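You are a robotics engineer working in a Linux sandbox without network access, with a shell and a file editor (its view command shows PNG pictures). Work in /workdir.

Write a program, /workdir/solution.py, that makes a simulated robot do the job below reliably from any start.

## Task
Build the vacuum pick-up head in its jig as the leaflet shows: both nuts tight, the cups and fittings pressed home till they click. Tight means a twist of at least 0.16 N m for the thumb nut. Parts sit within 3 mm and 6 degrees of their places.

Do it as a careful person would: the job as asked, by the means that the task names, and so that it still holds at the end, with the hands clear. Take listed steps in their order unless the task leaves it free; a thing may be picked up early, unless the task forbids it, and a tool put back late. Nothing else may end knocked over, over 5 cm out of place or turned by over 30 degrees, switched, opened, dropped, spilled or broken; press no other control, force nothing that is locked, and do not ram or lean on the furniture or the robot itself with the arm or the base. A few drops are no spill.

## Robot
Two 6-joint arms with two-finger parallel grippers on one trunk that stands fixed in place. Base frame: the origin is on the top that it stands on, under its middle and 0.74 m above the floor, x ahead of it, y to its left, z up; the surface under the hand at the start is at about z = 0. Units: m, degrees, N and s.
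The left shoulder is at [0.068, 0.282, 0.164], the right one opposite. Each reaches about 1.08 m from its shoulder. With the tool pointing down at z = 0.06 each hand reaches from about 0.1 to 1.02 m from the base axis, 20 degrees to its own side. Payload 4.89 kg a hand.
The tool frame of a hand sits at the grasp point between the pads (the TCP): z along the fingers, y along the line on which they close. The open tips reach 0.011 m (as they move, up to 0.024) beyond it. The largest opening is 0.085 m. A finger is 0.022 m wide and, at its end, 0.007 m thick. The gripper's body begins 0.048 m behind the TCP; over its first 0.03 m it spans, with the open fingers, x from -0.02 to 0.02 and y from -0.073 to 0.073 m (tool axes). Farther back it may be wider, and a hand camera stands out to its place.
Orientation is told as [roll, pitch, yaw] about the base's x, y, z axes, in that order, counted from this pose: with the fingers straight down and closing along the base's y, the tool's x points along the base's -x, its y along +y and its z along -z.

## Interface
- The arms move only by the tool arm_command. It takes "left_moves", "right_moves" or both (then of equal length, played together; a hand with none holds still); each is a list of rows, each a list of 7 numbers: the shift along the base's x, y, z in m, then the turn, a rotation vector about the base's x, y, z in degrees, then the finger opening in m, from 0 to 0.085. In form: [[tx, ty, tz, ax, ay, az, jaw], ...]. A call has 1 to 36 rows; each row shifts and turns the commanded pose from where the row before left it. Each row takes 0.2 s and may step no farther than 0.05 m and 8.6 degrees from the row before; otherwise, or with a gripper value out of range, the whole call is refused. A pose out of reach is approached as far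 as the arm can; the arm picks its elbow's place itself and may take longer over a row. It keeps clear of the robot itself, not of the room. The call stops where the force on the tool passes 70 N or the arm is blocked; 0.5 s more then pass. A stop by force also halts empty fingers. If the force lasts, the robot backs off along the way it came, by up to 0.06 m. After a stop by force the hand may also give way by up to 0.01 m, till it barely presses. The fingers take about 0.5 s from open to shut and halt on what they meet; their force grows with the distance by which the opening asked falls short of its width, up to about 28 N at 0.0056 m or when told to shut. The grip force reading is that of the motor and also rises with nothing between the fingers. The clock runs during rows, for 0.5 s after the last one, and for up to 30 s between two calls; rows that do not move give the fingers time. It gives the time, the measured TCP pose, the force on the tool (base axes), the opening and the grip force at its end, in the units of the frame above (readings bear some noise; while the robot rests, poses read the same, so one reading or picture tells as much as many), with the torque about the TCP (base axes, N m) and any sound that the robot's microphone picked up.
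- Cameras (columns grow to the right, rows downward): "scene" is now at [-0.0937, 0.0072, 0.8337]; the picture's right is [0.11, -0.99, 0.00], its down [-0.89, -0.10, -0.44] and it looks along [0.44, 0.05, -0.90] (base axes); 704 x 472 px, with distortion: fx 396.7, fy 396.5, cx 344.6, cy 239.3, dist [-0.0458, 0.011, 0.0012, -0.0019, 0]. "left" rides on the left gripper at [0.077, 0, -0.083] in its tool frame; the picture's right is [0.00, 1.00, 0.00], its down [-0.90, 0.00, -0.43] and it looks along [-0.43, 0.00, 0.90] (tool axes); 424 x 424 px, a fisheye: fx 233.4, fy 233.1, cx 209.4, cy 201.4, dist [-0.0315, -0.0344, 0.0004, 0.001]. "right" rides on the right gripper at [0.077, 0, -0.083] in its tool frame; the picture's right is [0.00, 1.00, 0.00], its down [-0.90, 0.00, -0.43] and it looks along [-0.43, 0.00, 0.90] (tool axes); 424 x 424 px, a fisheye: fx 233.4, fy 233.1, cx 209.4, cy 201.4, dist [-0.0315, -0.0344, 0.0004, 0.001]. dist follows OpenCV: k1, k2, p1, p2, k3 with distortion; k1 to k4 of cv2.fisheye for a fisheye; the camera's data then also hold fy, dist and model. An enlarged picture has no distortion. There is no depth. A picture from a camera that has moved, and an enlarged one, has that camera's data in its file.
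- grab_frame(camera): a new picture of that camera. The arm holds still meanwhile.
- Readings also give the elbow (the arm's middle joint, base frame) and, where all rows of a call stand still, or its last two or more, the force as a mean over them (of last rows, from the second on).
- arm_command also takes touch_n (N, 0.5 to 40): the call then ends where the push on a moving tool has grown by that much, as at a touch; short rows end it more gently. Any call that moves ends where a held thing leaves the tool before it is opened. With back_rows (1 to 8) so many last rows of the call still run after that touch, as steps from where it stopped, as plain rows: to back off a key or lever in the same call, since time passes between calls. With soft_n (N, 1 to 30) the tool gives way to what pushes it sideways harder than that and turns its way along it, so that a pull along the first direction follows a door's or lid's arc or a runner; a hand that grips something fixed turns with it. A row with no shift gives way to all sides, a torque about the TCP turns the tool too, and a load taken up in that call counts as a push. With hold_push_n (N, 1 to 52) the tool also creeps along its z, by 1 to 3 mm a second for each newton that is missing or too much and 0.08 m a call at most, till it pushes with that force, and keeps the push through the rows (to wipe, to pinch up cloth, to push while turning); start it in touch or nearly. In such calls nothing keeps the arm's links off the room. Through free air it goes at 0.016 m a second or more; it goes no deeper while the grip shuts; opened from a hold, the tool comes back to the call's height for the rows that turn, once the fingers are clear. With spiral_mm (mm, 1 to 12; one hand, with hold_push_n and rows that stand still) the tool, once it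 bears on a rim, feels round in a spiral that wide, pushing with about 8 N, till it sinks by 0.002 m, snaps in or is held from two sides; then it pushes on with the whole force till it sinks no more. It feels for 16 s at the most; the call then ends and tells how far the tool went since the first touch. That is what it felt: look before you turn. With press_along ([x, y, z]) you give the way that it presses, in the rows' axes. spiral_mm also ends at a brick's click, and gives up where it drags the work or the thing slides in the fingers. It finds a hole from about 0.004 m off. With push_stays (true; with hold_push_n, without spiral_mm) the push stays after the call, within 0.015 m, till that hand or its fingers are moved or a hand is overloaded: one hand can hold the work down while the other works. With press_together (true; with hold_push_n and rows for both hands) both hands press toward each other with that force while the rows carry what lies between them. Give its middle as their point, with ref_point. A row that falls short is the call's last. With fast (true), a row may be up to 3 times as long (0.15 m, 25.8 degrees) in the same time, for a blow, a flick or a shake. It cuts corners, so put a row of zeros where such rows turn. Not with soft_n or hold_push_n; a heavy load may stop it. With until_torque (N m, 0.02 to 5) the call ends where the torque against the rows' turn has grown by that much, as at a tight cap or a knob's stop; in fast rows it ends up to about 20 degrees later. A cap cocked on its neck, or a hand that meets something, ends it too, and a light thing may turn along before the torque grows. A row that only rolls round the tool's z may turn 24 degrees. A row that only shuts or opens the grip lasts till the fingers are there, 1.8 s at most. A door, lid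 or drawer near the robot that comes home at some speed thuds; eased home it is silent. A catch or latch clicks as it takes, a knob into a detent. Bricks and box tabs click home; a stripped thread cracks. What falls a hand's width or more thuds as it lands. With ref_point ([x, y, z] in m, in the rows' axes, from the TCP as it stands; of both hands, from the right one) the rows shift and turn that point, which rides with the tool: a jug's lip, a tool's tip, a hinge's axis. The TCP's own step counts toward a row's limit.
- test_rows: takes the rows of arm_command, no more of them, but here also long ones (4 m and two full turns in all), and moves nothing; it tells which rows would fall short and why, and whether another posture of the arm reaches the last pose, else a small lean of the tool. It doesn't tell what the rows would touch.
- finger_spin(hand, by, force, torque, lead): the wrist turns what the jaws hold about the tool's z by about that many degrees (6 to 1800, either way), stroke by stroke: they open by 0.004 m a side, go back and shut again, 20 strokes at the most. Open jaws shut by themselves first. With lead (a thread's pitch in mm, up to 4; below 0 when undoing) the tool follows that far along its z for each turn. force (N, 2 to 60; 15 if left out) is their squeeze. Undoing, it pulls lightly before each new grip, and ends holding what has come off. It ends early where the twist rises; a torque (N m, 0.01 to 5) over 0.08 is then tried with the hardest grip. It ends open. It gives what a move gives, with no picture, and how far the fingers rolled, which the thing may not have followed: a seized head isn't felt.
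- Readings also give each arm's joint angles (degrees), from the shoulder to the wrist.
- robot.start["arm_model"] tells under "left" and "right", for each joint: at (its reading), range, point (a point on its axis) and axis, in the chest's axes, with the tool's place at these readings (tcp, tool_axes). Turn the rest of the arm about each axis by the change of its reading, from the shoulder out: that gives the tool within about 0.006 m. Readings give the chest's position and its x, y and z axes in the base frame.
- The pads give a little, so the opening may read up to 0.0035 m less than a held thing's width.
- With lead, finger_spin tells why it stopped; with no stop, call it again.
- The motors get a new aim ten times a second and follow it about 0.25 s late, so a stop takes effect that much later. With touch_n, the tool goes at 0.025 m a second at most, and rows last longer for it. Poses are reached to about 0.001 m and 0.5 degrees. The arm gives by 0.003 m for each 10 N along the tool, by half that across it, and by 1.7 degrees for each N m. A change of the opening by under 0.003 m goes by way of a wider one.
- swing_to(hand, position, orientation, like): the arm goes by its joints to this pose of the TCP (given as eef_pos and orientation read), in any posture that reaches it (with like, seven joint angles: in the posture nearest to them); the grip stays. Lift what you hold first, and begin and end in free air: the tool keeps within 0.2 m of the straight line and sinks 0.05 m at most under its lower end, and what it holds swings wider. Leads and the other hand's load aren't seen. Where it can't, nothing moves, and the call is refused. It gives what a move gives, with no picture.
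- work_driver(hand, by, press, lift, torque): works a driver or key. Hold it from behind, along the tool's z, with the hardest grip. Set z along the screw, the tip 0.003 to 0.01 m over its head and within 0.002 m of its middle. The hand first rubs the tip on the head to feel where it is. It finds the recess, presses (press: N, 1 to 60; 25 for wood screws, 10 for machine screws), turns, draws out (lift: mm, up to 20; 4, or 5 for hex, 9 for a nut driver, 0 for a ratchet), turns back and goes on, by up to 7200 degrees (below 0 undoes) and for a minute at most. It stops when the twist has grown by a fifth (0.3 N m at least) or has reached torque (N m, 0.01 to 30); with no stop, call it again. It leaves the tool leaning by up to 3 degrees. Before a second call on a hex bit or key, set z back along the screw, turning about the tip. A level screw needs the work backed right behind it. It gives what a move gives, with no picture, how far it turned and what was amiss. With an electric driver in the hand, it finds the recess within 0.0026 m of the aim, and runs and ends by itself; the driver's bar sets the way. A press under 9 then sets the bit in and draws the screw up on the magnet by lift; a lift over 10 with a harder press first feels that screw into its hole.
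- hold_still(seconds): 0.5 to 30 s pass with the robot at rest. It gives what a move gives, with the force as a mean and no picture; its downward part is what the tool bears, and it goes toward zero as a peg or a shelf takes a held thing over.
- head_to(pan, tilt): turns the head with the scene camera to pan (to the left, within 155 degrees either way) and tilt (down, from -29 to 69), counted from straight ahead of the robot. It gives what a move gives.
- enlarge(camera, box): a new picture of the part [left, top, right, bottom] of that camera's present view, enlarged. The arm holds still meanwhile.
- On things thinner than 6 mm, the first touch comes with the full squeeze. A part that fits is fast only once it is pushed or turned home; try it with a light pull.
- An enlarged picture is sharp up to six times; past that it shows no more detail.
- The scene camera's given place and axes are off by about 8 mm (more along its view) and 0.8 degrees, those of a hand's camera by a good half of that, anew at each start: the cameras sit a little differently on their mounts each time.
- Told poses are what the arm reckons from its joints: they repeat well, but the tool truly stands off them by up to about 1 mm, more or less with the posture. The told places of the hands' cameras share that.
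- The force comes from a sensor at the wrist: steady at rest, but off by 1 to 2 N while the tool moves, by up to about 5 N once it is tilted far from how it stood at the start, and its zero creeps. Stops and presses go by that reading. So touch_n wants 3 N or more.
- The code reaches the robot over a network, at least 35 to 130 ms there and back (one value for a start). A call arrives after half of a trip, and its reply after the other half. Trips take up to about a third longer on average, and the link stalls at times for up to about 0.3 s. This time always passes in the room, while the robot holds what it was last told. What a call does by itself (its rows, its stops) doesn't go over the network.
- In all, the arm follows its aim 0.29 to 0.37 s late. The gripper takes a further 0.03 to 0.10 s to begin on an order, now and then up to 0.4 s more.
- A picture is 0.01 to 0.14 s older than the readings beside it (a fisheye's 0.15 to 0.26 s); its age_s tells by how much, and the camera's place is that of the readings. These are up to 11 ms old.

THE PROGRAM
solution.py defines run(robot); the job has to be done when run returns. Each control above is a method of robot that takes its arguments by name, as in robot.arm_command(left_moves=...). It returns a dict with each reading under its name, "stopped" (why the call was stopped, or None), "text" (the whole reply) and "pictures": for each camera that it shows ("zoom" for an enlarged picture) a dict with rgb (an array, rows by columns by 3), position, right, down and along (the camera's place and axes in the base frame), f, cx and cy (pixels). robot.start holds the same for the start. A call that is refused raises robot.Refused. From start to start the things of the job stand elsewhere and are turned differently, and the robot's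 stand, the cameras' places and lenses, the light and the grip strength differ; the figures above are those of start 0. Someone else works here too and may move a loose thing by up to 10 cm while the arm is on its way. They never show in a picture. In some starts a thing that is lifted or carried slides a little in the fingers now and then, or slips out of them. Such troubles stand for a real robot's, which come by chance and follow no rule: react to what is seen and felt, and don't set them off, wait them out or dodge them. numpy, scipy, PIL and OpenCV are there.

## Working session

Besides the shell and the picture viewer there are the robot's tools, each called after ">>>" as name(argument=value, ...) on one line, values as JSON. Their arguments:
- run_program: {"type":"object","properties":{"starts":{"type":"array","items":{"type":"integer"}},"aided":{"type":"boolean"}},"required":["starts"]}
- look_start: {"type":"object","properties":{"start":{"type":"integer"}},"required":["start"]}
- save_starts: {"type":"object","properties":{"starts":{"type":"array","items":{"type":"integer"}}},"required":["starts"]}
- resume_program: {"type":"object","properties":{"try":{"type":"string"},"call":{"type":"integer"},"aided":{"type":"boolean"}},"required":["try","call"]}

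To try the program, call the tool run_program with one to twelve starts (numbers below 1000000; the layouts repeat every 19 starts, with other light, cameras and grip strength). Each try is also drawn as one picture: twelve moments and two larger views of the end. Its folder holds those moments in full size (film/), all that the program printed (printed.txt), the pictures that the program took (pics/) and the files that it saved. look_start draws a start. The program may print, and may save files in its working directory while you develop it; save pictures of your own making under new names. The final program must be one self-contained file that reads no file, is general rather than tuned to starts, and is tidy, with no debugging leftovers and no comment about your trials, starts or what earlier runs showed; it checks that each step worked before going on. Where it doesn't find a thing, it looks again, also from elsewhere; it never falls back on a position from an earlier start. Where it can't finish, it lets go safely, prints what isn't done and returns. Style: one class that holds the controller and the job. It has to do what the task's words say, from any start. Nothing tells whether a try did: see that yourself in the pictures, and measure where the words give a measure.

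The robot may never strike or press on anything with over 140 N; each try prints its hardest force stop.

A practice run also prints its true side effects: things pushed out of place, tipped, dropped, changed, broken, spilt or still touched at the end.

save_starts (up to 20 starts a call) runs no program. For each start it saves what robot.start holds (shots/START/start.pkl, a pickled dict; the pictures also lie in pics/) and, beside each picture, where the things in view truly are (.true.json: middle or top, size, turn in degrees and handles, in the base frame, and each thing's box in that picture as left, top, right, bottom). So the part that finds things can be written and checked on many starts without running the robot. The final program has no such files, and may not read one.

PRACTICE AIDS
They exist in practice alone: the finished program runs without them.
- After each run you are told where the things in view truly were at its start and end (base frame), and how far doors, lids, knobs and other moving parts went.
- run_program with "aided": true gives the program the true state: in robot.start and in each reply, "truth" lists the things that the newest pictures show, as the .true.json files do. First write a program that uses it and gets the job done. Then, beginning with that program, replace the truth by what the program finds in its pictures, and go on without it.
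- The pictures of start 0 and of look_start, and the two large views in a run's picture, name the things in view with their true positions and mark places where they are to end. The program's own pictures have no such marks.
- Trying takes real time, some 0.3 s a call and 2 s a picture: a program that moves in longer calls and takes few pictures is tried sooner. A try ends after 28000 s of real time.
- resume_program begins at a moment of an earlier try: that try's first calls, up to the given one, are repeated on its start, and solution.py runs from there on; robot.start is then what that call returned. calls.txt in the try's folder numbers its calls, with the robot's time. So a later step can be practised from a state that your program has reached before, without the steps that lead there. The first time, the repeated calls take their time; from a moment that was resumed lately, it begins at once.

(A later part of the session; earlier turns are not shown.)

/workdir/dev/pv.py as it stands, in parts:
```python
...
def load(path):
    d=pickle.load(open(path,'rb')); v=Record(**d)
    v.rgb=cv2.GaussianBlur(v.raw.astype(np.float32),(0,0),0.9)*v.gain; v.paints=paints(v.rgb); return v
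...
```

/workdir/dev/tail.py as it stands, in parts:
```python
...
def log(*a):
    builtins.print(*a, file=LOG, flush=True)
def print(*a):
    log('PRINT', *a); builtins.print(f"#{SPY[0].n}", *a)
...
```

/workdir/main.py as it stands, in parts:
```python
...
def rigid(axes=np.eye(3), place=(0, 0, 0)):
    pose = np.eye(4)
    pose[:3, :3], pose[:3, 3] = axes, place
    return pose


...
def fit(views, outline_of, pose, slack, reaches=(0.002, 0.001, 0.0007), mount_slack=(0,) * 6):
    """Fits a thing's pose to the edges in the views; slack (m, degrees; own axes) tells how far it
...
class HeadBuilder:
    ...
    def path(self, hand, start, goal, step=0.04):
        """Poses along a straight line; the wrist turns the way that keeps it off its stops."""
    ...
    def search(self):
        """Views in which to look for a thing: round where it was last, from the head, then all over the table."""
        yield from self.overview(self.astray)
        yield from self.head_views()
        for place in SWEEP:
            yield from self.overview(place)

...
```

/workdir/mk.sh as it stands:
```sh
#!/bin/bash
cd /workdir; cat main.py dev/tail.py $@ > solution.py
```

```bash
cd /workdir; sed -n 820,1150p main.py
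```

```text
        flat = project(Record(pose=eye, f=1.0, centre=0.0), points)
        low, high = np.clip([flat.min(0), flat.max(0)], -1.6, 1.6)
        window = np.array([low, [high[0], low[1]], high, [low[0], high[1]]])
        if lens["model"] == "fisheye":
            radius = np.linalg.norm(window, axis=1, keepdims=True) + 1e-9
            angle = np.arctan(radius)
            window = window / radius * angle * (1 + lens["dist"][0] * angle ** 2 + lens["dist"][1] * angle ** 4)
        pixels = window * lens["f"] + [lens["cx"], lens["cy"]]
        size = np.array(lens["rgb"].shape[1::-1])
        low = np.clip(np.floor([pixels[[0, 3], 0].mean(), pixels[[0, 1], 1].mean()]), 0, size - 24)
        high = np.clip(np.ceil([pixels[[1, 2], 0].mean(), pixels[[2, 3], 1].mean()]), low + 24, size)
        picture = self.robot.enlarge(camera=camera, box=[float(v) for v in (*low, *high)])["pictures"]["zoom"]
        return self.view_of(camera, picture)

    def view_of(self, camera, picture):
        rgb = cv2.GaussianBlur(np.asarray(picture["rgb"], np.float32), (0, 0), 0.9)
        if camera not in self.gain:
            wood = np.median(rgb[(rgb[..., 0] > 1.2 * rgb[..., 2]) & (rgb[..., 1] > 50)], axis=0)
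            self.gain[camera] = (WOOD / WOOD[1] * wood[1] / wood).astype(np.float32)
        rgb = rgb * self.gain[camera]
        axes = Rotation.from_matrix(np.array([picture["right"], picture["down"], picture["along"]]).T).as_matrix()
        view = Record(camera=camera, rgb=rgb, paints=paints(rgb), f=picture["f"], boxes=[],
                      centre=np.array([picture["cx"], picture["cy"]]), size=np.array(rgb.shape[1::-1]))
        if camera == "scene":
            view.pose = self.scene_mount @ rigid(axes, picture["position"])
        else:
            view.tool = rigid(axes @ CAMERA_AXES.T, self.pose()[:3, 3])
            view.pose = view.tool @ self.mount[camera]
            view.boxes = gripper_boxes(view.tool, self.opening())
        return view

    def look_at(self, kind, pose, margin):
        window = LONG[kind].window if kind in LONG else BOXES[kind][0]
        return self.look(carried(pose, corners(*window, np.array([margin, margin, min(margin, 0.004)]))))

    def rings_view(self, margin=0.007):
        view = self.look_at("manifold", self.manifold, margin)
        view.boxes += self.built_boxes() + (boxes_of(self.held.kind, self.held_pose()) if self.held else [])
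        return view

    def head_views(self):
        """The table as the head camera sees it with both arms parked."""
        if self.hand:
            self.park(self.hand)
        self.now = self.robot.head_to(pan=0, tilt=64)
        self.lens["scene"] = self.robot.grab_frame(camera="scene")["pictures"]["scene"]
        return [self.look(corners((0.04, y - 0.2, 0), (0.56, y + 0.2, 0)), "scene") for y in (0, 0.27, -0.27)]

    def facing(self, place):
        """A yaw at which the hand's camera is clear of the robot and sees this place."""
        distance, direction = self.nearest_column(place)
        arm = self.arm_bearing(place)
        return arm + np.clip(wrapped(direction - arm), -115, 115) if distance < 0.2 else arm

    def overview(self, place):
        """A wide view of the table round a place, or none if the hand cannot get there."""
        place = np.array([min(place[0], 0.46), place[1], 0.02])
        self.use(self.hand_for(place, 0.3))
        self.jaw[self.hand] = WIDE_OPEN
        distance, direction = self.nearest_column(place)
        for back in (0, 0.05, 0.1):
            aside = max(0, 0.18 - distance) * heading(direction) + back * heading(self.arm_bearing(place))
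            stand = rigid(tool_axes(self.facing(place)), place - aside + (0, 0, 0.2))
            if self.reachable([stand], 0.2):
                self.go(stand, 0.2)
                return [self.look(carried(level(place, self.facing(place)), corners((-0.15, -0.15, 0), (0.15, 0.15, 0))))]
        return []

    def close_views(self, place):
        """Up to three close views of a place from different sides."""
        self.use(self.hand_for(place))
        self.jaw[self.hand] = WIDE_OPEN
        height, views = max(0.106, self.headroom() + 0.015), []
        for yaw in self.facing(place) + np.array([0, -50, 50]):
            for back in (0.015, 0.05, 0.085):
                stand = rigid(tool_axes(yaw), (*(place - back * heading(yaw))[:2], height))
                if self.reachable([stand], height):
                    self.go(stand, height)
                    window = corners((-0.035, -0.035, -place[2]), (0.035, 0.035, 0.06 - place[2]))
                    views.append(self.look(carried(level(place, yaw), window)))
                    break
        return views

    def search(self):
        """Views in which to look for a thing: round where it was last, from the head, then all over the table."""
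        yield from self.overview(self.astray)
        yield from self.head_views()
        for place in SWEEP:
            yield from self.overview(place)

    def calibrate(self):
        """Fits the hand camera's mount to pictures of the manifold's rings from all round."""
        middle = carried(self.manifold, (0, PORT_ROW, 0))
        arm = self.arm_bearing(middle)
        self.jaw[self.hand] = WIDE_OPEN
        views = []
        for turn, pitch, height, ahead in ((0, 0, 0.17, 0), (-60, -15, 0.11, -0.01), (-130, 0, 0.10, 0.03), (-60, 0, 0.09, 0),
                                           (0, 15, 0.10, 0.02), (65, 0, 0.08, -0.02), (130, 0, 0.11, 0.03)):
            for pitch in (pitch, -10):
                stand = rigid(tool_axes(arm + turn, pitch), middle + ahead * heading(arm + turn) + (0, 0, height))
                if self.reachable([stand], 0):
                    self.move(stand)
                    views.append(self.rings_view(0.022))
                    break
        manifold, share = fit(views, ring_outline, self.manifold, (0.01, 0.01, 0, 0, 0, 3),
                              (0.025, 0.015, 0.008, 0.004, 0.002, 0.001), (0.005, 0.005, 0.005, 0.7, 0.7, 0.7))
        if share < 0.6 or len(views) < 5:
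            raise Setback(f"the {self.hand} camera could not be calibrated")
        self.manifold = manifold
        self.mount[self.hand] = np.linalg.inv(views[0].tool) @ views[0].pose
        self.calibrated.add(self.hand)

    # ------------------------------------------------------------ what is where
    def seat(self, step, z=None):
        """The pose of a step's part with its foot at this height over the manifold, or else at home."""
        kind, x, y = step
        return self.manifold @ level((x, y, SEAT[kind][1] if z is None else z), 90 * (kind in ROUND))

    def to_do(self, kind=None):
        return [step for step in LEAFLET if step not in self.built and kind in (None, step[0])]

    def things(self):
        """Kind and pose of all that is known to be on the table."""
        things = [(kind, pose) for kind, poses in self.seen.items() for pose in poses]
        return things + [(step[0], self.seat(step) if step[0] in SEAT else self.manifold) for step in self.built]

    def obstacles(self):
        return [box for kind, pose in self.things() for box in boxes_of(kind, pose)] + [BEYOND]

    def built_boxes(self):
        return [box for step in self.built[1:] if step[0] != "buffer" for box in boxes_of(step[0], self.seat(step))]

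    def headroom(self):
        """The height from which on things pass over all that stands on the table."""
        return max([0.048] + [pose[2, 3] + high[2] for pose, _, high in self.built_boxes()]) + 0.012

    def survey(self):
        """Takes stock of the table with the head camera."""
        views = self.head_views()
        seen = {kind: [pose for view in views for pose in spot_long(view, kind, thing.height)][:1]
                for kind, thing in LONG.items()}
        taken = [box for kind, poses in seen.items() for pose in poses for box in boxes_of(kind, pose)]
        seen.update({kind: [] for kind in ROUND}, rests=list(seen["cover"]), board=[])
        found = [(score, kind, pose) for view in views for kind in ROUND for score, pose in spot_round(view, kind)]
        for _, kind, pose in sorted(found, key=lambda entry: -entry[0]):
            if gap(pose[None, :3, 3], taken) > 0.011 and self.nearest_column(pose[:3, 3])[0] > 0.085:
                seen[kind].append(pose)
                taken.append((pose, (-0.004, -0.004, -1), (0.004, 0.004, 1)))
        for kinds in BOARDS:
            for board in spot_board([pose[:3, 3] for kind in kinds for pose in seen[kind]]):
                seen["board"].append(board)
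                seen.update({kind: [rigid(board[:3, :3], pose[:3, 3]) for pose in seen[kind]] for kind in kinds})
        self.seen = seen

    def measure_jig(self):
        """Measures the jig from close by, and by it the head camera's error."""
        rough = self.seen["jig"][:]
        jig, view = self.approach("jig")
        if fit([view], screw_outline, jig, (0.0005, 0.0005, 0, 0, 0, 0), (0.001,))[1] < 0.4:
            raise Setback("the jig's screws are not where they should be")
        shift = rigid(place=jig[:3, 3] - (rough or [jig])[0][:3, 3])
        self.scene_mount = shift @ self.scene_mount
        self.seen = {kind: [shift @ pose for pose in poses] for kind, poses in self.seen.items()}
        self.jig, self.seen["jig"] = jig, [jig]

    def measure_boards(self, views):
        """Corrects the boards that these views show, with the parts in their pockets."""
        for board in self.seen["board"]:
            pose, share = fit(views, board_outline, board, (0.003, 0.003, 0, 0, 0, 1), (0.006, 0.003, 0.0015))
            if share > 0.5:
                shift, boxes = pose @ np.linalg.inv(board), boxes_of("board", board)
                self.seen = {kind: [shift @ other if gap(other[None, :3, 3], boxes) < 0.001 else other for other in poses]
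                             for kind, poses in self.seen.items()}

    def track_manifold(self):
        """Follows the manifold's play in its jig."""
        pose, share = fit([self.rings_view()], ring_outline, self.manifold, (0.001, 0.001, 0, 0, 0, 0.3))
        if share > 0.5 and apart(pose, self.jig @ rigid(place=JIG_NEST))[0] < 0.003:
            self.manifold = pose

    def unexplained(self, view, kind):
        """The mask of a part's paint, without the known things that have it."""
        paint = ROUND[kind].paint
        margin = 0.006 if view.camera == "scene" else 0.003
        known = np.zeros(view.size[::-1], np.uint8)

        def mark(boxes, margin, value):
            for pose, low, high in boxes:
                fill_hull(known, project(view, carried(pose, corners(low, high, margin))), value)

        if paint == "white":
            mark(boxes_of("jig", self.jig), margin, 1)
            mark([(self.manifold, (*low[:2], 0), high) for low, high in BOXES["manifold"]], -0.002, 0)
        mark([(self.manifold @ level((x, PORT_ROW, 0)), (-0.009, -0.009, 0), (0.009, 0.009, 0))
              for x, other in PORTS if other == kind], margin, 1)
        for other, pose in self.things():
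            if (other in ROUND and paint in (ROUND[other].paint, "white")) or (other, paint) == ("cover", "blue"):
                mark(boxes_of(other, pose), margin, 1)
        return view.paints[paint] & (known == 0)

    def hunt(self, kind):
        """The pose of a round part that has gone astray."""
        tried = []
        for view in self.search():
            for step in self.to_do(kind) if view.camera != "scene" else ():
                if self.sits(view, step):
                    return self.seat(step)
            found = [patch for patch in patches(view, self.unexplained(view, kind), 0.02, 3e-5) if patch.long < 0.08
                     and self.nearest_column(patch.place)[0] > 0.06 and gap(patch.place[None], [BEYOND]) > 0
                     and not hidden(view, patch.place[None])[0]]
            for patch in sorted(found, key=lambda patch: (0.02 + span(patch.place, self.astray)) / patch.area)[:4]:
                if any(span(patch.place, place) < 0.015 for place in tried):
                    continue
                tried.append(patch.place)
                views = self.close_views(patch.place)
                if len(views) < 2:
                    continue
                self.measure_boards(views)
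                pose = pose_round(views, [self.unexplained(view, kind) for view in views], kind, patch.place)
                if pose is not None and all(span(pose[:3, 3], self.seat(step)[:3, 3]) > 0.004 or
                                            pose[2, 3] > self.seat(step)[2, 3] + 0.004
                                            for step in self.built if step[0] == kind):
                    self.seen[kind] = [other for other in self.seen[kind] if apart(pose, other)[0] > 0.008]
                    return pose
        raise Setback("it is nowhere to be seen")

    def pose_long(self, view, kind):
        """The pose of a long thing in a view, and the share of it that fits; once lifted it may lie anyhow."""
        if kind in self.origin:
            rises, slack = (-0.01, 0, 0.015, 0.03, 0.05), (0.01, 0.01, 0.01, 8, 8, 3)
        else:
            rises, slack = (0,), (0.01, 0.01, 0 if view.camera in self.calibrated else 0.005, 0, 0, 3)
        reaches = (0.012, 0.006, 0.003, 0.0015) if kind == "cover" else (0.006, 0.003, 0.0015)
        return max((fit([view], OUTLINES[kind], rough, slack, reaches)
                    for rise in rises for rough in spot_long(view, kind, LONG[kind].height + rise)),
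                   key=lambda found: found[1], default=(None, 0))

    def approach(self, kind):
        """Brings the hand over a long thing; returns its pose and the view that shows it."""
        poses = self.seen[kind] or (self.pose_long(view, kind)[0] for view in self.search())
        rough = next((pose for pose in poses if pose is not None), None)
        if rough is None:
            raise Setback(f"the {kind} is nowhere to be seen")
        self.seen[kind], self.astray = [], rough[:3, 3]
        self.use(self.hand_for(rough[:3, 3], 0.24))
        self.jaw[self.hand] = WIDE_OPEN
        self.go(rigid(tool_axes(self.lengthwise(rough)), rough[:3, 3] + (0, 0, 0.2 if kind == "jig" else 0.16)), 0.15)
        view = self.look_at(kind, rough, 0.06 if kind == "manifold" else 0.035)
        pose, share = self.pose_long(view, kind)
        if share < 0.45:
            raise Setback(f"the {kind} is not where it was")
        return pose, view

    def sits(self, view, step):
        """Whether the view shows a step's part at home."""
        kind, home = step[0], self.seat(step)
        if kind == "cover":
            pose, share = fit([view], cover_outline, home, (0.0005, 0.0005, 0.002, 0, 1, 0.5), (0.003, 0.0015, 0.0007))
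            return share > 0.6 and np.all(np.less(apart(pose, home), (0.0035, 2.5)))
        if kind == "buffer":
            top, around = (sampled(view.paints["red"], project(view, carried(home, circle((0, 0, z), radius)[0]))).mean()
                           for z, radius in ((ROUND[kind].length, 0.003), (-SEAT[kind][1], 0.0095)))
            return top > 0.7 and around < 0.08
        pose, share = fit([view], round_outline(kind, self.manifold[2, 3] + 0.001, whole=True), home,
                          (0.0003, 0.0003, 0.002, 0, 0, 0))
        return -0.004 < pose[2, 3] - home[2, 3] < 0.0025 and share > 0.4 and overlap(view, pose, kind)[0, 0] > 0.5

    def recount(self, kind):
        """Looks which bores hold a part of this kind, since one may have fallen in or out."""
        middle = self.manifold[:3, 3]
        self.use(self.hand_for(middle, 0.3))
        self.jaw[self.hand] = WIDE_OPEN
        self.go(rigid(tool_axes(bearing(self.manifold[:3, 1])), middle + (0, 0, 0.1)), 0.13)
        view = self.look(carried(self.manifold, corners((-0.08, -0.02, 0), (0.08, 0.02, 0.03))))
        self.built = [step for step in self.built if step[0] != kind]
        self.built += [step for step in self.to_do(kind) if self.sits(view, step)]

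    # ------------------------------------------------------------ gripping and carrying
    def held_pose(self):
        return self.pose() @ self.held.pose

    def tool_for(self, pose):
        return pose @ np.linalg.inv(self.held.pose)

    def lengthwise(self, pose):
        """The tool's yaw that puts the fingers on the long sides of a thing."""
        return 90 * -SIDE[self.hand] + wrapped(bearing(pose[:3, 0]) - 90, 180)

    def room(self, tool, opening, obstacles):
        """How far the hand stays from the obstacles at this pose."""
        return gap(carried(tool, np.r_[finger_points(opening), BODY]), obstacles)

    def plan_grasp(self, kind, pose):
        """The best way to grip a round part that has room for the fingers and is in reach."""
        place = pose[:3, 3]
        distance, direction = self.nearest_column(place)
        wish, weight = (direction, 1) if distance < 0.19 else (0, 0.1)
        obstacles = self.obstacles()
        obstacles = [box for box, far in zip(obstacles, gaps(place[None], obstacles)) if far < 0.16]
        for grasps in (seating_grasps, turning_grasps, shifting_grasps):
            plans = []
            for plan in grasps(kind, pose):
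                if carried(plan.tool, finger_points(plan.width))[:, 2].min() < 0.0008 or any(
                        np.all(np.less(apart(plan.tool, tool), (0.004, 12))) for tool in self.blocked):
                    continue
                for play in (0.012, 0.005):
                    plan.opening = max(plan.width + play, 2 * ROUND[kind].radius + 0.003)
                    room = self.room(plan.tool, plan.opening, obstacles)
                    if room > 0.002:
                        break
                plan.yaw, plan.pitch, _ = tool_angles(plan.tool)
                plan.cost += weight * abs(wrapped(plan.yaw - wish)) - 40000 * min(room, 0.003) - 2000 * play
                plans += [plan] * int(room > 0.0004)
            first = self.hand_for(place)
            for hand in (first, OTHER[first]) if plans else ():
                if not 0.2 < span(place, self.foot[hand]) < 0.95:
                    continue
                self.use(hand)
                best = {}
                for plan in sorted(plans, key=lambda plan: plan.cost):
                    if abs(wrapped(plan.yaw - self.arm_bearing(place))) < 168:
                        best.setdefault((round(plan.yaw), round(plan.pitch)), plan)
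                for plan in list(best.values())[:30]:
                    self.jaw[hand] = plan.opening
                    nearer = rigid(place=0.003 * heading(direction)) @ plan.tool
                    if self.reachable([nearer, raised(nearer, 0.012)], self.headroom() + 0.03):
                        return plan
        self.blocked = []
        raise Setback("there is no way to grip it")

    def grip(self, kind, pose, plan):
```

```bash
cd /workdir; sed -n 1150,1470p main.py; cat dev/tail.py dev/x5.py
```

```text
    def grip(self, kind, pose, plan):
        """Comes down round a thing and closes on it."""
        self.move(lifted(plan.tool, self.pose()[2, 3] - plan.tool[2, 3] - 0.003))
        if self.feel_to(plan.tool, 6) > 0.002:
            self.blocked.append(plan.tool)
            raise Setback("the fingers met something on their way down")
        self.set_jaw(0)
        if self.opening() < 0.003 or (plan.final and not -0.004 < self.opening() - plan.width < 0.003):
            raise Setback("the fingers did not close on it")
        inverse = np.linalg.inv(plan.tool)
        miss = carried(inverse, self.pose()[:3, 3]) * (1, 0, 1)
        self.held = Record(kind=kind, pose=rigid(place=-miss) @ inverse @ pose, plan=plan)

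    def lift(self):
        """Lifts the held thing, slowly at first, till it passes over the rest."""
        here = self.pose()
        rise = self.headroom() - min(carried(pose, corners(low, high))[:, 2].min()
                                     for pose, low, high in boxes_of(self.held.kind, self.held_pose()))
        if rise > 0.002:
            self.move(raised(here, 0.012), step=0.006)
            self.move(lifted(raised(here, 0.012), max(0, rise - 0.012)))

    def release(self, play=0.005):
        if self.held:
            self.astray, self.held = self.held_pose()[:3, 3], None
        self.set_jaw(self.opening() + play)
        self.move(raised(self.pose(), 0.045), step=0.015)

    def free_spot(self):
        """The tool's pose that sets the held round part on open table, with room to take it up again."""
        kind, rest, obstacles = self.held.kind, self.held.plan.rest, self.obstacles()
        spots = [spot for spot in grid(np.arange(0.30, 0.47, 0.02), np.arange(-0.46, 0.47, 0.04), [0.005])
                 if 0.43 < span(spot, self.foot[self.hand]) < 0.75 and gap(spot[None], obstacles) > 0.06]
        turns = (0, 20, -20, 40, -40, 60, -60, 90, -90, 120, -120)
        for spot, turn in product(sorted(spots, key=lambda spot: span(spot, self.pose()[:3, 3])), turns):
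            tool = rigid(tool_axes(self.arm_bearing(spot) + turn, rest))
            part = tool @ self.held.pose
            surface = rims(kind, part)
            tool[:3, 3] = *(spot - surface.mean(0))[:2], -surface[:, 2].min()
            again = grasp_pose(spot, bearing(-part[:3, 2]), PITCH_RANGE[0], 0.02) if lean(part) > 30 else tool
            if (abs(wrapped(tool_angles(again)[0] - self.arm_bearing(spot))) < 150
                    and min(self.room(pose, 0.04, obstacles) for pose in (tool, again)) > 0.015
                    and self.reachable([raised(tool, 0.06), tool, again], self.headroom() + 0.06)):
                return tool
        raise Setback("there is no free spot to set it down")

    def set_down(self):
        """Sets the held thing down: a round part on open table, a long one where it came from."""
        self.lift()
        kind = self.held.kind
        tool = self.free_spot() if kind in ROUND else self.tool_for(self.origin[kind])
        self.go(raised(tool, 0.025), max(self.pose()[2, 3], self.headroom() + 0.06), step=0.025)
        if self.feel_to(raised(tool, 0.004), 4) < 0.002 and not self.now["stopped"]:
            self.feel_to(raised(tool, -0.004), 4, step=0.001)
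        self.release(0.010)
        if kind in LONG:
            self.seen[kind] = [self.origin[kind]]

    def get_clear(self):
        """Empties the working hand and draws it back from the work."""
        if self.held:
            self.set_down()
        if self.hand and self.pose()[2, 3] < 0.11:
            if self.jaw[self.hand] == 0:
                self.set_jaw(self.opening() + 0.005)
            self.move(cleared(self.pose(), 0.125), step=0.02)

    def fetch_long(self, kind):
        """Takes the manifold or the cover by its long sides and lifts it."""
        thing = LONG[kind]

        def grasp(pose):
            turn = 180 * (abs(wrapped(self.lengthwise(pose) - bearing(pose[:3, 0]))) > 90)
            tools = [pose @ grasp_pose(np.add(thing.bite, (along, 0, 0)), turn, 0, thing.width)
                     for along in (0, 0.02, -0.02, 0.04, -0.04)]
            tools = [tool for tool in tools if all(apart(tool, other)[0] > 0.008 for other in self.blocked)] or tools
            return max(tools, key=lambda tool: min(0.002, self.room(tool, thing.width + 0.016, self.obstacles())))

        pose, far = self.approach(kind)
        self.jaw[self.hand] = thing.width + 0.016
        self.move(raised(grasp(pose), 0.055))
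        views = [far, self.look_at(kind, pose, 0.012)]
        if kind in self.origin:
            pose, share = fit(views, OUTLINES[kind], pose, (0.005, 0.005, 0.005, 5, 5, 2), (0.008, 0.004, 0.002, 0.001))
        else:
            pose, share = fit(views, OUTLINES[kind], pose, (0.003, 0.003, 0, 0, 0, 2), (0.003, 0.0015, 0.0007))
        if share < 0.55:
            raise Setback("it is not where it was")
        if kind == "cover" and pose[:3, 0] @ self.manifold[:3, 0] < 0:
            pose = pose @ level((0, 0, 0), 180)
        self.grip(kind, pose, Record(tool=grasp(pose), width=thing.width, final=True))
        self.origin.setdefault(kind, pose)
        self.lift()

    def fetch_round(self, kind):
        """Grips the next part of a kind, ready for its seat; one that has fallen over is stood up first."""
        part = ROUND[kind]
        for _ in range(6):
            astray = len(self.seen[kind]) < len(self.to_do(kind))
            pose = self.hunt(kind) if astray else self.seen[kind].pop(0)
            self.astray = pose[:3, 3]
            plan = self.plan_grasp(kind, pose)
            rise = rims(kind, pose)[:, 2].max() + 0.02 - carried(plan.tool, finger_points(plan.opening))[:, 2].min()
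            self.go(lifted(plan.tool, rise), self.headroom() + 0.03)
            if not astray:
                view = self.look_at(kind, pose, 0.02)
                floor = 0.001 + BOARD_TOP * (part.foot > 0)
                found, score = matched(view, pose, kind, 0.012)
                found, _ = fit([view], round_outline(kind, floor), found, (0.003, 0.003, 0, 0, 0, 0))
                _, share = fit([view], round_outline(kind, floor, whole=True), found, (1e-4, 1e-4, 0, 0, 0, 0), (0.0007,))
                shift = found[:3, 3] - pose[:3, 3]
                if score < 0.55 or share < 0.5 or np.linalg.norm(shift) > 0.009:
                    raise Setback("it is not where it was")
                if np.linalg.norm(shift) > 0.004:
                    self.seen[kind].insert(0, found)
                    continue
                pose, plan.tool = found, rigid(place=shift) @ plan.tool
            if plan.final:
                pose = pose @ level((0, 0, 0), tool_angles(np.linalg.inv(pose) @ plan.tool)[0])
            self.grip(kind, pose, plan)
            if plan.final:
                return
            self.set_down()
        raise Setback("it could not be stood up")

    def check_held(self, step):
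        """Makes sure that the round part sits in the fingers as it was taken."""
        kind, pose = step[0], self.held_pose()
        view = self.look_at(kind, pose, 0.008)
        pose = view.tool @ self.held.pose
        found, share = fit([view], round_outline(kind, whole=True), pose, (0.002, 0.0005, 0, 0, 3, 0))
        middle = (0, 0, np.mean(ROUND[kind].painted))
        if share < 0.45 or np.linalg.norm(carried(found, middle) - carried(pose, middle)) > 0.0015 or apart(found, pose)[1] > 5:
            self.shifts[step] += 1
            if self.shifts[step] <= 2:
                raise Setback("it has shifted in the fingers")

    # ------------------------------------------------------------ the job
    def lower_long(self, target, entry):
        """Carries the held manifold or cover over its place and lowers it till it is home."""
        kind = self.held.kind
        for _ in range(3):
            self.lift()
            self.go(self.tool_for(raised(target(), max(entry + 0.015, self.held_pose()[2, 3] - target()[2, 3]))),
                    self.pose()[2, 3], step=0.02)
            view = self.look_at(kind, self.held_pose(), 0.014)
            pose, share = fit([view], OUTLINES[kind], view.tool @ self.held.pose, (0.003, 0.0005, 0.002, 0.5, 4, 0.5),
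                              (0.008, 0.003, 0.0015, 0.0007))
            if share < 0.55:
                raise Setback("it has shifted in the fingers")
            self.held.pose = np.linalg.inv(view.tool) @ pose
            if self.built:
                self.track_manifold()
            self.settle(self.tool_for(target()), entry + np.array([0.006, 0.0045, 0.003]))
            if self.feel_to(self.tool_for(raised(target(), -0.002)), 10) < 0.005:
                return self.release(0.012)
        raise Setback("it does not go down into its place")

    def seat_manifold(self, step):
        if not self.calibrated:
            self.manifold, _ = self.approach("manifold")
            self.manifold[2, 3] = LONG["manifold"].height
            self.calibrate()
            self.seen["manifold"] = [self.manifold]
        if self.jig is None:
            self.measure_jig()
        nest = self.jig @ rigid(place=JIG_NEST)
        self.fetch_long("manifold")
        self.lower_long(lambda: nest, 0.019)
        self.move(raised(self.pose(), 0.03))
        view = self.look_at("manifold", nest, 0.012)
        pose, share = fit([view], ring_outline, nest, (0.002, 0.002, 0.002, 0.5, 1, 1), (0.004, 0.002, 0.001, 0.0007))
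        if share < 0.55 or np.any(np.greater(apart(pose, nest), (0.0025, 2))):
            raise Setback("it does not sit in the jig")
        self.manifold = nest
        self.track_manifold()
        self.built.append(step)

    def seat_cover(self, step):
        self.fetch_long("cover")
        self.lower_long(lambda: self.seat(step), SEAT["cover"][0])
        self.move(raised(self.pose(), 0.05))
        if not self.sits(self.look_at("cover", self.seat(step), 0.012), step):
            raise Setback("it does not lie flat on the manifold")
        self.built.append(step)

    def depth(self):
        """The height of the held part's foot over the manifold."""
        return self.held_pose()[2, 3] - self.manifold[2, 3]

    def feel_for_hole(self, force):
        self.play(self.hand, [self.pose()] * 2, hold_push_n=force, spiral_mm=4, press_along=[0, 0, -1])

    def drop_in(self, step):
        """Lowers a buffer or a stem into its bore."""
        z = max(SEAT[step[0]][1] - 0.001, -0.006)
        self.feel_to(self.tool_for(self.seat(step, z)), 6)
        if self.depth() > -0.003:
            self.feel_for_hole(8)
        if self.depth() > -0.003:
            raise Setback("it does not go into its bore")
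        self.release()

    def press_home(self, step):
        """Presses a fitting or a cup till it clicks; the closed fingers finish what the grip cannot."""
        entry, home = SEAT[step[0]]
        self.clicked = False
        for force in (6, 14, 25):
            self.feel_to(self.tool_for(self.seat(step, home - 0.002 - 0.0003 * force)), force)
            if force == 14 and not self.clicked and self.depth() > entry - 0.002:
                self.feel_for_hole(16)
                if not self.clicked and self.depth() > entry - 0.001:
                    raise Setback("it does not go into its seat")
            if self.clicked and (force > 6 or self.depth() < home + 0.001):
                break
        self.release()
        if not self.clicked:
            top = grasp_pose(carried(self.seat(step), (0, 0, ROUND[step[0]].length)), bearing(self.manifold[:3, 1]), 0, 0)
            self.jaw[self.hand] = 0
            self.move(raised(top, 0.03))
            self.feel_to(raised(top, -0.014), 35, step=0.002)
            self.release(0.025)

    def tighten(self, step):
        """Runs a nut down its stud and tightens it."""
        home = self.tool_for(self.seat(step))
        self.feel_to(home, 4)
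        self.held = None
        for _ in range(8):
            self.now = self.robot.finger_spin(hand=self.hand, by=720, lead=NUT_LEAD, torque=NUT_TORQUE)
            self.jaw[self.hand] = self.opening()
            height = self.pose()[2, 3] - home[2, 3]
            if "torque asked" in str(self.now["stopped"]):
                if height < 0.004:
                    return self.release()
                self.now = self.robot.finger_spin(hand=self.hand, by=-360, lead=-NUT_LEAD)
                height = self.pose()[2, 3] - home[2, 3]
            self.move(raised(home, max(0, height)))
        raise Setback("it does not come tight")

    def seat_round(self, step):
        kind = step[0]
        entry = SEAT[kind][0]
        self.fetch_round(kind)
        entered = [other for other in self.to_do(kind)
                   if span(self.held_pose()[:3, 3], self.seat(other)[:3, 3]) < 0.003 and self.depth() < entry + 0.001]
        if entered:
            step = entered[0]
            turn = bearing(self.held_pose()[:3, 0]) - bearing(self.seat(step)[:3, 0])
            self.held.pose = self.held.pose @ level((0, 0, 0), -turn)
        else:
            self.lift()
            self.go(self.tool_for(self.seat(step, entry + 0.02)), self.pose()[2, 3], step=0.025)
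            self.track_manifold()
            self.check_held(step)
            self.settle(self.tool_for(self.seat(step, entry)), (0.005, 0.003))
        self.astray = self.seat(step)[:3, 3]
        {"buffer": self.drop_in, "stem": self.drop_in, "nut": self.tighten}.get(kind, self.press_home)(step)
        if not self.sits(self.look_at(kind, self.seat(step), 0.02), step):
            raise Setback("it does not sit as it should")
        self.built.append(step)

    def recover(self, step):
        """Empties the hand after a setback and checks on what that may have upset."""
        self.get_clear()
        if step[0] == "cover" and "cover" in self.origin and not self.seen["cover"]:
            pose, view = self.approach("cover")
            if self.sits(view, step):
                return self.built.append(step)
            self.seen["cover"] = [pose]
            self.fetch_long("cover")
            self.set_down()
        if step[0] in ("buffer", "stem", "cover"):
            self.recount("buffer" if step[0] == "buffer" else "stem")

    def build(self):
        """Does the leaflet's steps in turn; one that fails is tried again."""
        tries, failed = Counter(), False
        while self.to_do() and tries[self.to_do()[0]] < PATIENCE:
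            step = self.to_do()[0]
            tries[step] += 1
            try:
                if not self.seen:
                    for hand in SIDE:
                        self.park(hand)
                    self.survey()
                if failed:
                    self.recover(step)
                    failed = False
                if step == (self.to_do() or [None])[0]:
                    {"manifold": self.seat_manifold, "cover": self.seat_cover}.get(step[0], self.seat_round)(step)
            except (Setback, self.robot.Refused, ValueError, cv2.error) as setback:
                print(f"{step[0]}: {setback}")
                failed = True

    def finish(self):
        """Leaves the hands empty and clear of the work, and tells what is not done."""
        try:
            self.get_clear()
        except (Setback, self.robot.Refused):
            if self.held:
                self.held = None
                self.feel_to(raised(self.pose(), -self.pose()[2, 3]), 5)
                self.set_jaw(self.opening() + 0.012)
        if self.hand:
            self.play(self.hand, self.path(self.hand, self.pose(), cleared(self.pose(), 0.22)))
        missing = ", ".join(f"{count} {kind}" for kind, count in Counter(step[0] for step in self.to_do()).items())
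        print(f"Not in place: {missing}." if missing else "The pick-up head is built.")


def run(robot):
    builder = HeadBuilder(robot)
    try:
        builder.build()
    finally:
        builder.finish()


# ======== development harness ========
import pickle, time, traceback, builtins
np.set_printoptions(suppress=True, linewidth=200, precision=4)
LOG = open('log.txt', 'w')
SPY = [None]
def log(*a):
    builtins.print(*a, file=LOG, flush=True)
def print(*a):
    log('PRINT', *a); builtins.print(f"#{SPY[0].n}", *a)
def pv(T):
    return f"[{T[0,3]*1e3:.1f} {T[1,3]*1e3:.1f} {T[2,3]*1e3:.1f}] ypr{np.round(Rotation.from_matrix(T[:3,:3]).as_euler('ZYX',degrees=True),1)}"
class Spy:
    def __init__(s, r): s.r = r; s.start = r.start; s.Refused = r.Refused; s.n = 0; s.keys = set(); s.truth = r.start.get('truth'); SPY[0] = s
    def __getattr__(s, name):
        def call(**kw):
            try:
                out = getattr(s.r, name)(**kw); s.n += 1
            except s.Refused as e:
                log('REFUSED', name, e); raise
            if out.get('truth'): s.truth = out['truth']
            if name in ('arm_command', 'finger_spin', 'hold_still'):
                h = kw.get('hand') or ('left' if 'left_moves' in kw else 'right' if 'right_moves' in kw else getattr(s, 'h', 'right')); s.h = h
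                rows = kw.get(h + '_moves', [[0] * 7])
                opts = {k: v for k, v in kw.items() if not k.endswith('_moves')}
                extra = [l for l in out['text'].split('\n') if not l.startswith(('t:', 'left_', 'right_', 'chest', 'head pan', 'stopped in', 'left joints', 'right joints', 'truth'))]
                log(f"#{s.n} t{out['t']} {name[:4]} {h[0]} n{len(rows)} j{rows[-1][6]*1e3:.0f} {opts or ''} -> {np.round(np.array(out[h+'_eef_pos'])*1e3,1).tolist()} {out[h+'_orientation']} F{out[h+'_ft_force']} M{out[h+'_moment']} w{out[h+'_grip_width']*1e3:.1f} g{out[h+'_grip_force']}", (out['stopped'] or '').replace('the force on the tool changed by as much as was asked; the commanded pose now lies on the row\'s line, as far along as the tool got','TOUCH'), *extra)
                new = set(out) - s.keys; s.keys |= new
                if new and s.n > 1: log('KEYS', {k: out[k] for k in new if k != 'truth'})
            elif name == 'test_rows':
                log(f"#{s.n} test", out['text'][:110])
            return out
        return call
_fit, _matched, _pose_round, QUIET = fit, matched, pose_round, [0]
def fit(views, outline_of, pose, slack, *a, **k):
    out, share = _fit(views, outline_of, pose, slack, *a, **k)
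    if QUIET[0]: return out, share
    d = np.linalg.inv(pose) @ out
    log(f"   fit v{[v.n for v in views]} {getattr(outline_of,'__name__','')} share {share:.2f} pose {pv(out)} delta {pv(d)}")
    for v in views:
        im = np.clip(v.rgb, 0, 255).astype(np.uint8)[:, :, ::-1].copy()
        m = find_edges(v, out, outline_of(v, out), 0.0007)
        if m:
            for p in project(v, carried(out, m.points)): cv2.circle(im, tuple(np.round(p * 8).astype(int)), 6, (0, 255, 0), -1, cv2.LINE_AA, 3)
        cv2.imwrite(f'f{v.n:04d}.jpg', im)
    return out, share
def matched(view, pose, kind, within):
    out = _matched(view, pose, kind, within)
    if view.camera != 'scene': log(f"   matched v{view.n} {kind} score {out[1]:.2f} shift {np.round((out[0][:3,3]-pose[:3,3])*1e3,1)}")
    return out
def pose_round(views, masks, kind, place):
    QUIET[0] = 1; t = time.process_time()
    try: out = _pose_round(views, masks, kind, place)
    finally: QUIET[0] = 0
    log(f"   pose_round v{[v.n for v in views]} {kind} near {np.round(place*1e3)} ->", pv(out) + f' lean {lean(out):.0f}' if out is not None else None, f'cpu {time.process_time()-t:.1f}')
    return out
class Dev(HeadBuilder):
    def view_of(self, camera, picture):
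        v = super().view_of(camera, picture); v.n = self.robot.n
        pickle.dump({**{k: x for k, x in vars(v).items() if k not in ('rgb', 'paints')}, 'raw': np.asarray(picture['rgb']), 'gain': self.gain[camera]}, open(f'v{v.n:04d}.pkl', 'wb'))
        return v
    def sits(self, view, step):
        r = super().sits(view, step)
        if step[0] == 'buffer':
            more = [round(float(sampled(view.paints["red"], project(view, carried(self.seat(step), circle((0, 0, z), radius)[0]))).mean()), 2) for z, radius in ((0.016, 0.003), (0.0215, 0.0095))]
        else: more = round(float(overlap(view, self.seat(step), step[0])[0, 0]), 2)
        log(f'   SITS v{view.n}', step, r, more); return r
    def plan_grasp(self, kind, pose):
        t = time.process_time(); p = super().plan_grasp(kind, pose)
        log(f'   PLAN {kind} at {pv(pose)}: {self.hand} yaw {p.yaw:.0f} pitch {p.pitch:.0f} rest {p.rest:.0f} final {p.final} open {p.opening*1e3:.1f} cost {p.cost:.0f} cpu {time.process_time()-t:.1f}'); return p
    def survey(self):
        super().survey(); log('   SURVEY', {k: len(v) for k, v in self.seen.items()})
def _traced(name):
    def method(self, *a, **k):
        log(f'== {name}', *[x for x in a if isinstance(x, (str, tuple))])
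        if name.startswith('seat_'):
            pickle.dump({k: v for k, v in vars(self).items() if k not in ('robot', 'now', 'lens')}, open(f's{self.robot.n:04d}.pkl', 'wb'))
        return getattr(HeadBuilder, name)(self, *a, **k)
    setattr(Dev, name, method)
for _n in 'seat_manifold seat_cover seat_round hunt recount get_clear set_down approach overview close_views head_views check_held feel_for_hole measure_jig calibrate'.split(): _traced(_n)
def run(robot):
    b = Dev(Spy(robot))
    try:
        try:
            experiment(b) if 'experiment' in globals() else b.build()
        finally:
            b.finish()
    except Exception:
        log(traceback.format_exc()); builtins.print(traceback.format_exc()[-600:])


# ---- practice only: lets things fall on purpose to exercise the recovery
import os, re
START = int(re.search(r'start(\d+)', os.getcwd()).group(1))
RNG = np.random.default_rng(START + 1000)
DROP = {'manifold': 0.3, 'buffer': 0.3, 'stem': 0.4, 'cover': 0.3, 'nut': 0.5, 'fitting': 0.5, 'sensor': 0.6, 'silencer': 0.6, 'cup': 0.4}
_tried = set()
_go = Dev.go
def go(self, goal, floor, step=0.04):
    todo = self.to_do()
    if self.held and todo and todo[0] not in _tried:
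        _tried.add(todo[0])
        if RNG.random() < DROP[self.held.kind]:
            poses = [self.pose()]
            for g in self.way(self.pose(), goal, floor): poses += self.path(self.hand, poses[-1], g, step)
            self.play(self.hand, poses[1:1 + max(1, int(len(poses) * RNG.random()))])
            self.astray, kind, self.held = self.held_pose()[:3, 3], self.held.kind, None
            self.set_jaw(self.opening() + 0.012); self.set_jaw(0)
            raise Setback(f"DROPPED at {np.round(self.astray * 1e3)}")
    _go(self, goal, floor, step)
Dev.go = go
```

```bash
cd /workdir; cat dev/t_blue.py; cat dev/pv.py; ls runs | tail -20; df -h . | tail -1
```

```text
import sys; sys.path.insert(0,'/workdir/dev')
from pv import *
import main, main_v2, glob, re
np.set_printoptions(suppress=True,linewidth=200,precision=2)
from collections import defaultdict
R=defaultdict(list)
num=lambda s:[float(x) for x in re.findall(r'-?\d+\.?\d*',s)]
for run in sorted(glob.glob('/workdir/runs/01[45]_start*')):
    L=open(run+'/log.txt').read().split('\n')
    for i,l in enumerate(L):
        m=re.search(r'fit v\[(\d+)\] (cover_outline|ring_outline|outline) share (\S+) pose (.*) delta',l)
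        if not m or float(m.group(3))<0.5: continue
        if m.group(2)=='outline':
            if 'matched' in L[i-1] and 'fitting' in L[i-1]: name='fitting'
            else: continue
        else: name=m.group(2)
        p=num(m.group(4)); pose=rigid(Rotation.from_euler('ZYX',p[3:],degrees=True).as_matrix(),np.array(p[:3])/1e3)
        v=load(f'{run}/v{int(m.group(1)):04d}.pkl'); out=[]
        for M in (main_v2,main):
            q,s=M.fit([v],getattr(M,name) if name!='fitting' else M.round_outline('fitting',0.015),pose,(0.002,0.002,0,0,0,1),(0.002,0.001,0.0007)); out.append((q,s))
        d=np.linalg.inv(v.tool)[:3,:3]@(out[1][0][:3,3]-out[0][0][:3,3])*1e3
        R[name].append([out[0][1],out[1][1],d[0],d[1]])
for k,v in R.items(): v=np.array(v); print(k,len(v),'mean',v.mean(0),'min',v.min(0),'max',v.max(0),'sd',v.std(0))
import sys,pickle,cv2,numpy as np
sys.path.insert(0,'/workdir')
from main import *
def load(path):
    d=pickle.load(open(path,'rb')); v=Record(**d)
    v.rgb=cv2.GaussianBlur(v.raw.astype(np.float32),(0,0),0.9)*v.gain; v.paints=paints(v.rgb); return v
def bgr(v,gamma=1.0):
    return (255*np.clip(v.raw*v.gain/255,0,1)**gamma).astype(np.uint8)[:,:,::-1].copy()
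def sheet(ims,out,cols,size):
    ims=[cv2.resize(i,(size,size),interpolation=cv2.INTER_AREA if size<i.shape[0] else cv2.INTER_CUBIC) for i in ims]
    while len(ims)%cols: ims.append(np.zeros_like(ims[0]))
    cv2.imwrite(out,np.vstack([np.hstack(ims[i:i+cols]) for i in range(0,len(ims),cols)]))
def label(im,t):
    cv2.putText(im,t,(3,14),cv2.FONT_HERSHEY_SIMPLEX,0.5,(0,255,255),1,cv2.LINE_AA); return im
if __name__=='__main__':
    run=sys.argv[1]; cols=int(sys.argv[2]); size=int(sys.argv[3])
    sheet([label(bgr(load(f'/workdir/runs/{run}/v{int(n):04d}.pkl'),0.7),n) for n in sys.argv[4:]],'/tmp/m.png',cols,size)
012_start7
012_start8
013_start0
013_start10
013_start11
013_start12
013_start15
013_start3
013_start5
013_start8
014_start0
014_start2
014_start6
014_start7
015_start14
015_start15
015_start16
015_start17
015_start18
015_start7
/dev/vda        252G  4.1G   78G   6% /
```

```bash
cd /workdir; cat > dev/t_blue2.py <<'E'
import sys; sys.path.insert(0,'/workdir/dev')
from pv import *
import main, main_v2, glob, re
np.set_printoptions(suppress=True,linewidth=200,precision=2)
num=lambda s:[float(x) for x in re.findall(r'-?\d+\.?\d*',s)]
for run in sorted(glob.glob('/workdir/runs/01[45]_start*')):
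    L=open(run+'/log.txt').read().split('\n')
    for i,l in enumerate(L):
        m=re.search(r'fit v\[(\d+)\] (cover_outline) share (\S+) pose (.*) delta',l)
        if not m: continue
        p=num(m.group(4)); pose=rigid(Rotation.from_euler('ZYX',p[3:],degrees=True).as_matrix(),np.array(p[:3])/1e3)
        v=load(f'{run}/v{int(m.group(1)):04d}.pkl'); out=[]
        for M in (main_v2,main):
            q,s=M.fit([v],M.cover_outline,pose,(0.002,0.002,0,0,0,1),(0.002,0.001,0.0007)); out.append((q,s))
        d=(np.linalg.inv(out[0][0])@out[1][0])[:3,3]*1e3
        print(run[-11:],m.group(1),'logged',m.group(3),'z',p[2],'toolz %.0f'%(v.tool[2,3]*1e3),'lum %.2f chroma %.2f'%(out[0][1],out[1][1]),d)
E
python3 dev/t_blue2.py
```

```text
/014_start0 225 logged 1.00 z 14.0 toolz 175 lum 1.00 chroma 1.00 [-0.    0.05  0.  ]
/014_start0 234 logged 0.93 z 78.5 toolz 104 lum 0.93 chroma 0.97 [-0.01  0.07 -0.  ]
/014_start0 244 logged 0.67 z 36.3 toolz 153 lum 0.73 chroma 0.88 [-1.57  0.07 -0.  ]
/014_start0 246 logged 0.93 z 36.4 toolz 220 lum 0.93 chroma 0.98 [-1.22 -0.19 -0.  ]
/014_start0 248 logged 0.56 z 56.4 toolz 197 lum 0.56 chroma 0.45 [-0.06  0.16  0.  ]
/014_start0 252 logged 0.92 z 36.6 toolz 220 lum 0.92 chroma 0.98 [-1.33 -0.21 -0.  ]
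/014_start0 254 logged 0.61 z 47.3 toolz 196 lum 0.62 chroma 0.55 [-0.08  0.17  0.  ]
/014_start0 263 logged 0.91 z 36.6 toolz 220 lum 0.91 chroma 0.98 [-1.29 -0.17  0.  ]
/014_start0 265 logged 0.56 z 56.5 toolz 196 lum 0.56 chroma 0.45 [-0.04  0.17 -0.  ]
/014_start0 269 logged 0.91 z 36.5 toolz 220 lum 0.91 chroma 0.98 [-1.32 -0.16  0.  ]
/014_start0 271 logged 0.56 z 56.2 toolz 196 lum 0.56 chroma 0.45 [-0.1   0.18 -0.  ]
/014_start0 275 logged 0.92 z 36.3 toolz 220 lum 0.93 chroma 0.98 [-1.29 -0.18  0.  ]
/014_start0 277 logged 0.62 z 47.0 toolz 197 lum 0.63 chroma 0.59 [-0.1   0.16  0.  ]
/014_start0 286 logged 0.93 z 36.6 toolz 220 lum 0.93 chroma 0.98 [-1.28 -0.19  0.  ]
/014_start0 288 logged 0.56 z 55.7 toolz 196 lum 0.56 chroma 0.45 [-0.04  0.16  0.  ]
/014_start0 297 logged 0.92 z 37.4 toolz 220 lum 0.93 chroma 0.98 [-1.26 -0.29  0.  ]
/014_start0 299 logged 0.58 z 54.8 toolz 198 lum 0.57 chroma 0.46 [-0.03  0.19 -0.  ]
/014_start2 226 logged 1.00 z 14.0 toolz 174 lum 1.00 chroma 1.00 [-0.03  0.04  0.  ]
/014_start2 235 logged 0.92 z 77.7 toolz 102 lum 0.94 chroma 1.00 [0.   0.08 0.  ]
/014_start2 245 logged 0.70 z 35.8 toolz 153 lum 0.72 chroma 0.92 [-1.38  0.01 -0.  ]
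/014_start6 268 logged 1.00 z 14.0 toolz 174 lum 1.00 chroma 1.00 [-0.07  0.09  0.  ]
/014_start6 277 logged 0.98 z 78.2 toolz 103 lum 0.99 chroma 1.00 [-0.01 -0.03  0.  ]
/014_start6 286 logged 0.78 z 38.3 toolz 152 lum 0.76 chroma 0.87 [0.   0.17 0.  ]
/014_start6 288 logged 0.88 z 36.0 toolz 220 lum 0.87 chroma 0.98 [-1.41 -0.02  0.  ]
/014_start6 290 logged 0.62 z 50.4 toolz 196 lum 0.62 chroma 0.45 [-0.06  0.21  0.  ]
/014_start6 299 logged 0.89 z 36.0 toolz 220 lum 0.89 chroma 0.98 [-1.51 -0.05  0.  ]
/014_start6 301 logged 0.64 z 49.5 toolz 195 lum 0.64 chroma 0.46 [-0.    0.22 -0.  ]
/014_start6 310 logged 0.86 z 36.6 toolz 220 lum 0.89 chroma 0.97 [-1.    0.02  0.  ]
/014_start6 312 logged 0.63 z 48.7 toolz 197 lum 0.63 chroma 0.48 [-0.    0.22 -0.  ]
/014_start6 321 logged 0.81 z 33.6 toolz 220 lum 0.82 chroma 0.96 [-1.02  0.01  0.  ]
/014_start6 323 logged 0.64 z 48.6 toolz 194 lum 0.63 chroma 0.47 [-0.04  0.2   0.  ]
/014_start6 333 logged 0.88 z 35.1 toolz 220 lum 0.89 chroma 0.98 [-0.64 -0.03  0.  ]
/014_start6 335 logged 0.64 z 50.6 toolz 196 lum 0.64 chroma 0.47 [0.   1.63 0.  ]
/014_start6 345 logged 0.91 z 33.2 toolz 220 lum 0.90 chroma 0.98 [-0.71  0.02 -0.  ]
/014_start6 347 logged 0.69 z 44.0 toolz 193 lum 0.70 chroma 0.69 [-0.02  0.14  0.  ]
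/014_start6 356 logged 0.89 z 33.4 toolz 220 lum 0.90 chroma 0.98 [-0.73 -0.02 -0.  ]
/014_start6 358 logged 0.69 z 43.9 toolz 193 lum 0.67 chroma 0.67 [-0.01  0.11  0.  ]
015_start14 250 logged 1.00 z 14.0 toolz 174 lum 1.00 chroma 1.00 [-0.01  0.03  0.  ]
015_start14 259 logged 0.92 z 77.0 toolz 102 lum 0.91 chroma 0.98 [-0.01  0.13  0.  ]
015_start14 268 logged 0.97 z 35.1 toolz 152 lum 0.75 chroma 0.97 [ 0.   -0.04  0.  ]
015_start15 362 logged 1.00 z 14.0 toolz 174 lum 1.00 chroma 1.00 [-0.04  0.07  0.  ]
015_start15 371 logged 0.94 z 78.3 toolz 103 lum 0.94 chroma 0.98 [ 0.07 -0.02 -0.  ]
015_start15 381 logged 0.98 z 33.9 toolz 152 lum 0.74 chroma 0.98 [0.03 0.1  0.  ]
015_start16 240 logged 1.00 z 14.0 toolz 173 lum 1.00 chroma 1.00 [-0.01  0.03  0.  ]
015_start16 249 logged 0.95 z 76.5 toolz 102 lum 0.95 chroma 0.99 [ 0.01  0.06 -0.  ]
015_start16 258 logged 0.97 z 34.1 toolz 153 lum 0.72 chroma 0.97 [-0.01 -0.01  0.  ]
015_start17 416 logged 1.00 z 14.0 toolz 173 lum 1.00 chroma 1.00 [-0.05  0.04  0.  ]
015_start17 425 logged 0.94 z 77.8 toolz 103 lum 0.95 chroma 0.99 [0.   0.07 0.  ]
015_start17 434 logged 0.99 z 34.9 toolz 152 lum 0.66 chroma 0.99 [-0.01 -0.04  0.  ]
015_start18 280 logged 1.00 z 14.0 toolz 174 lum 1.00 chroma 1.00 [-0.05  0.03  0.  ]
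015_start18 289 logged 0.91 z 79.1 toolz 104 lum 0.93 chroma 0.98 [-0.01 -0.04  0.  ]
015_start18 299 logged 0.97 z 34.2 toolz 153 lum 0.74 chroma 0.97 [-1.1   0.01  0.  ]
/015_start7 506 logged 1.00 z 14.0 toolz 174 lum 1.00 chroma 1.00 [0.   0.09 0.  ]
/015_start7 515 logged 0.93 z 78.3 toolz 103 lum 0.93 chroma 0.99 [-0.01  0.05  0.  ]
/015_start7 524 logged 0.98 z 35.6 toolz 154 lum 0.68 chroma 0.98 [ 0.06 -0.    0.  ]
```

```bash
cd /workdir; cp main.py dev/main_v3.py; ./mk.sh
```

```text
(no output)
```

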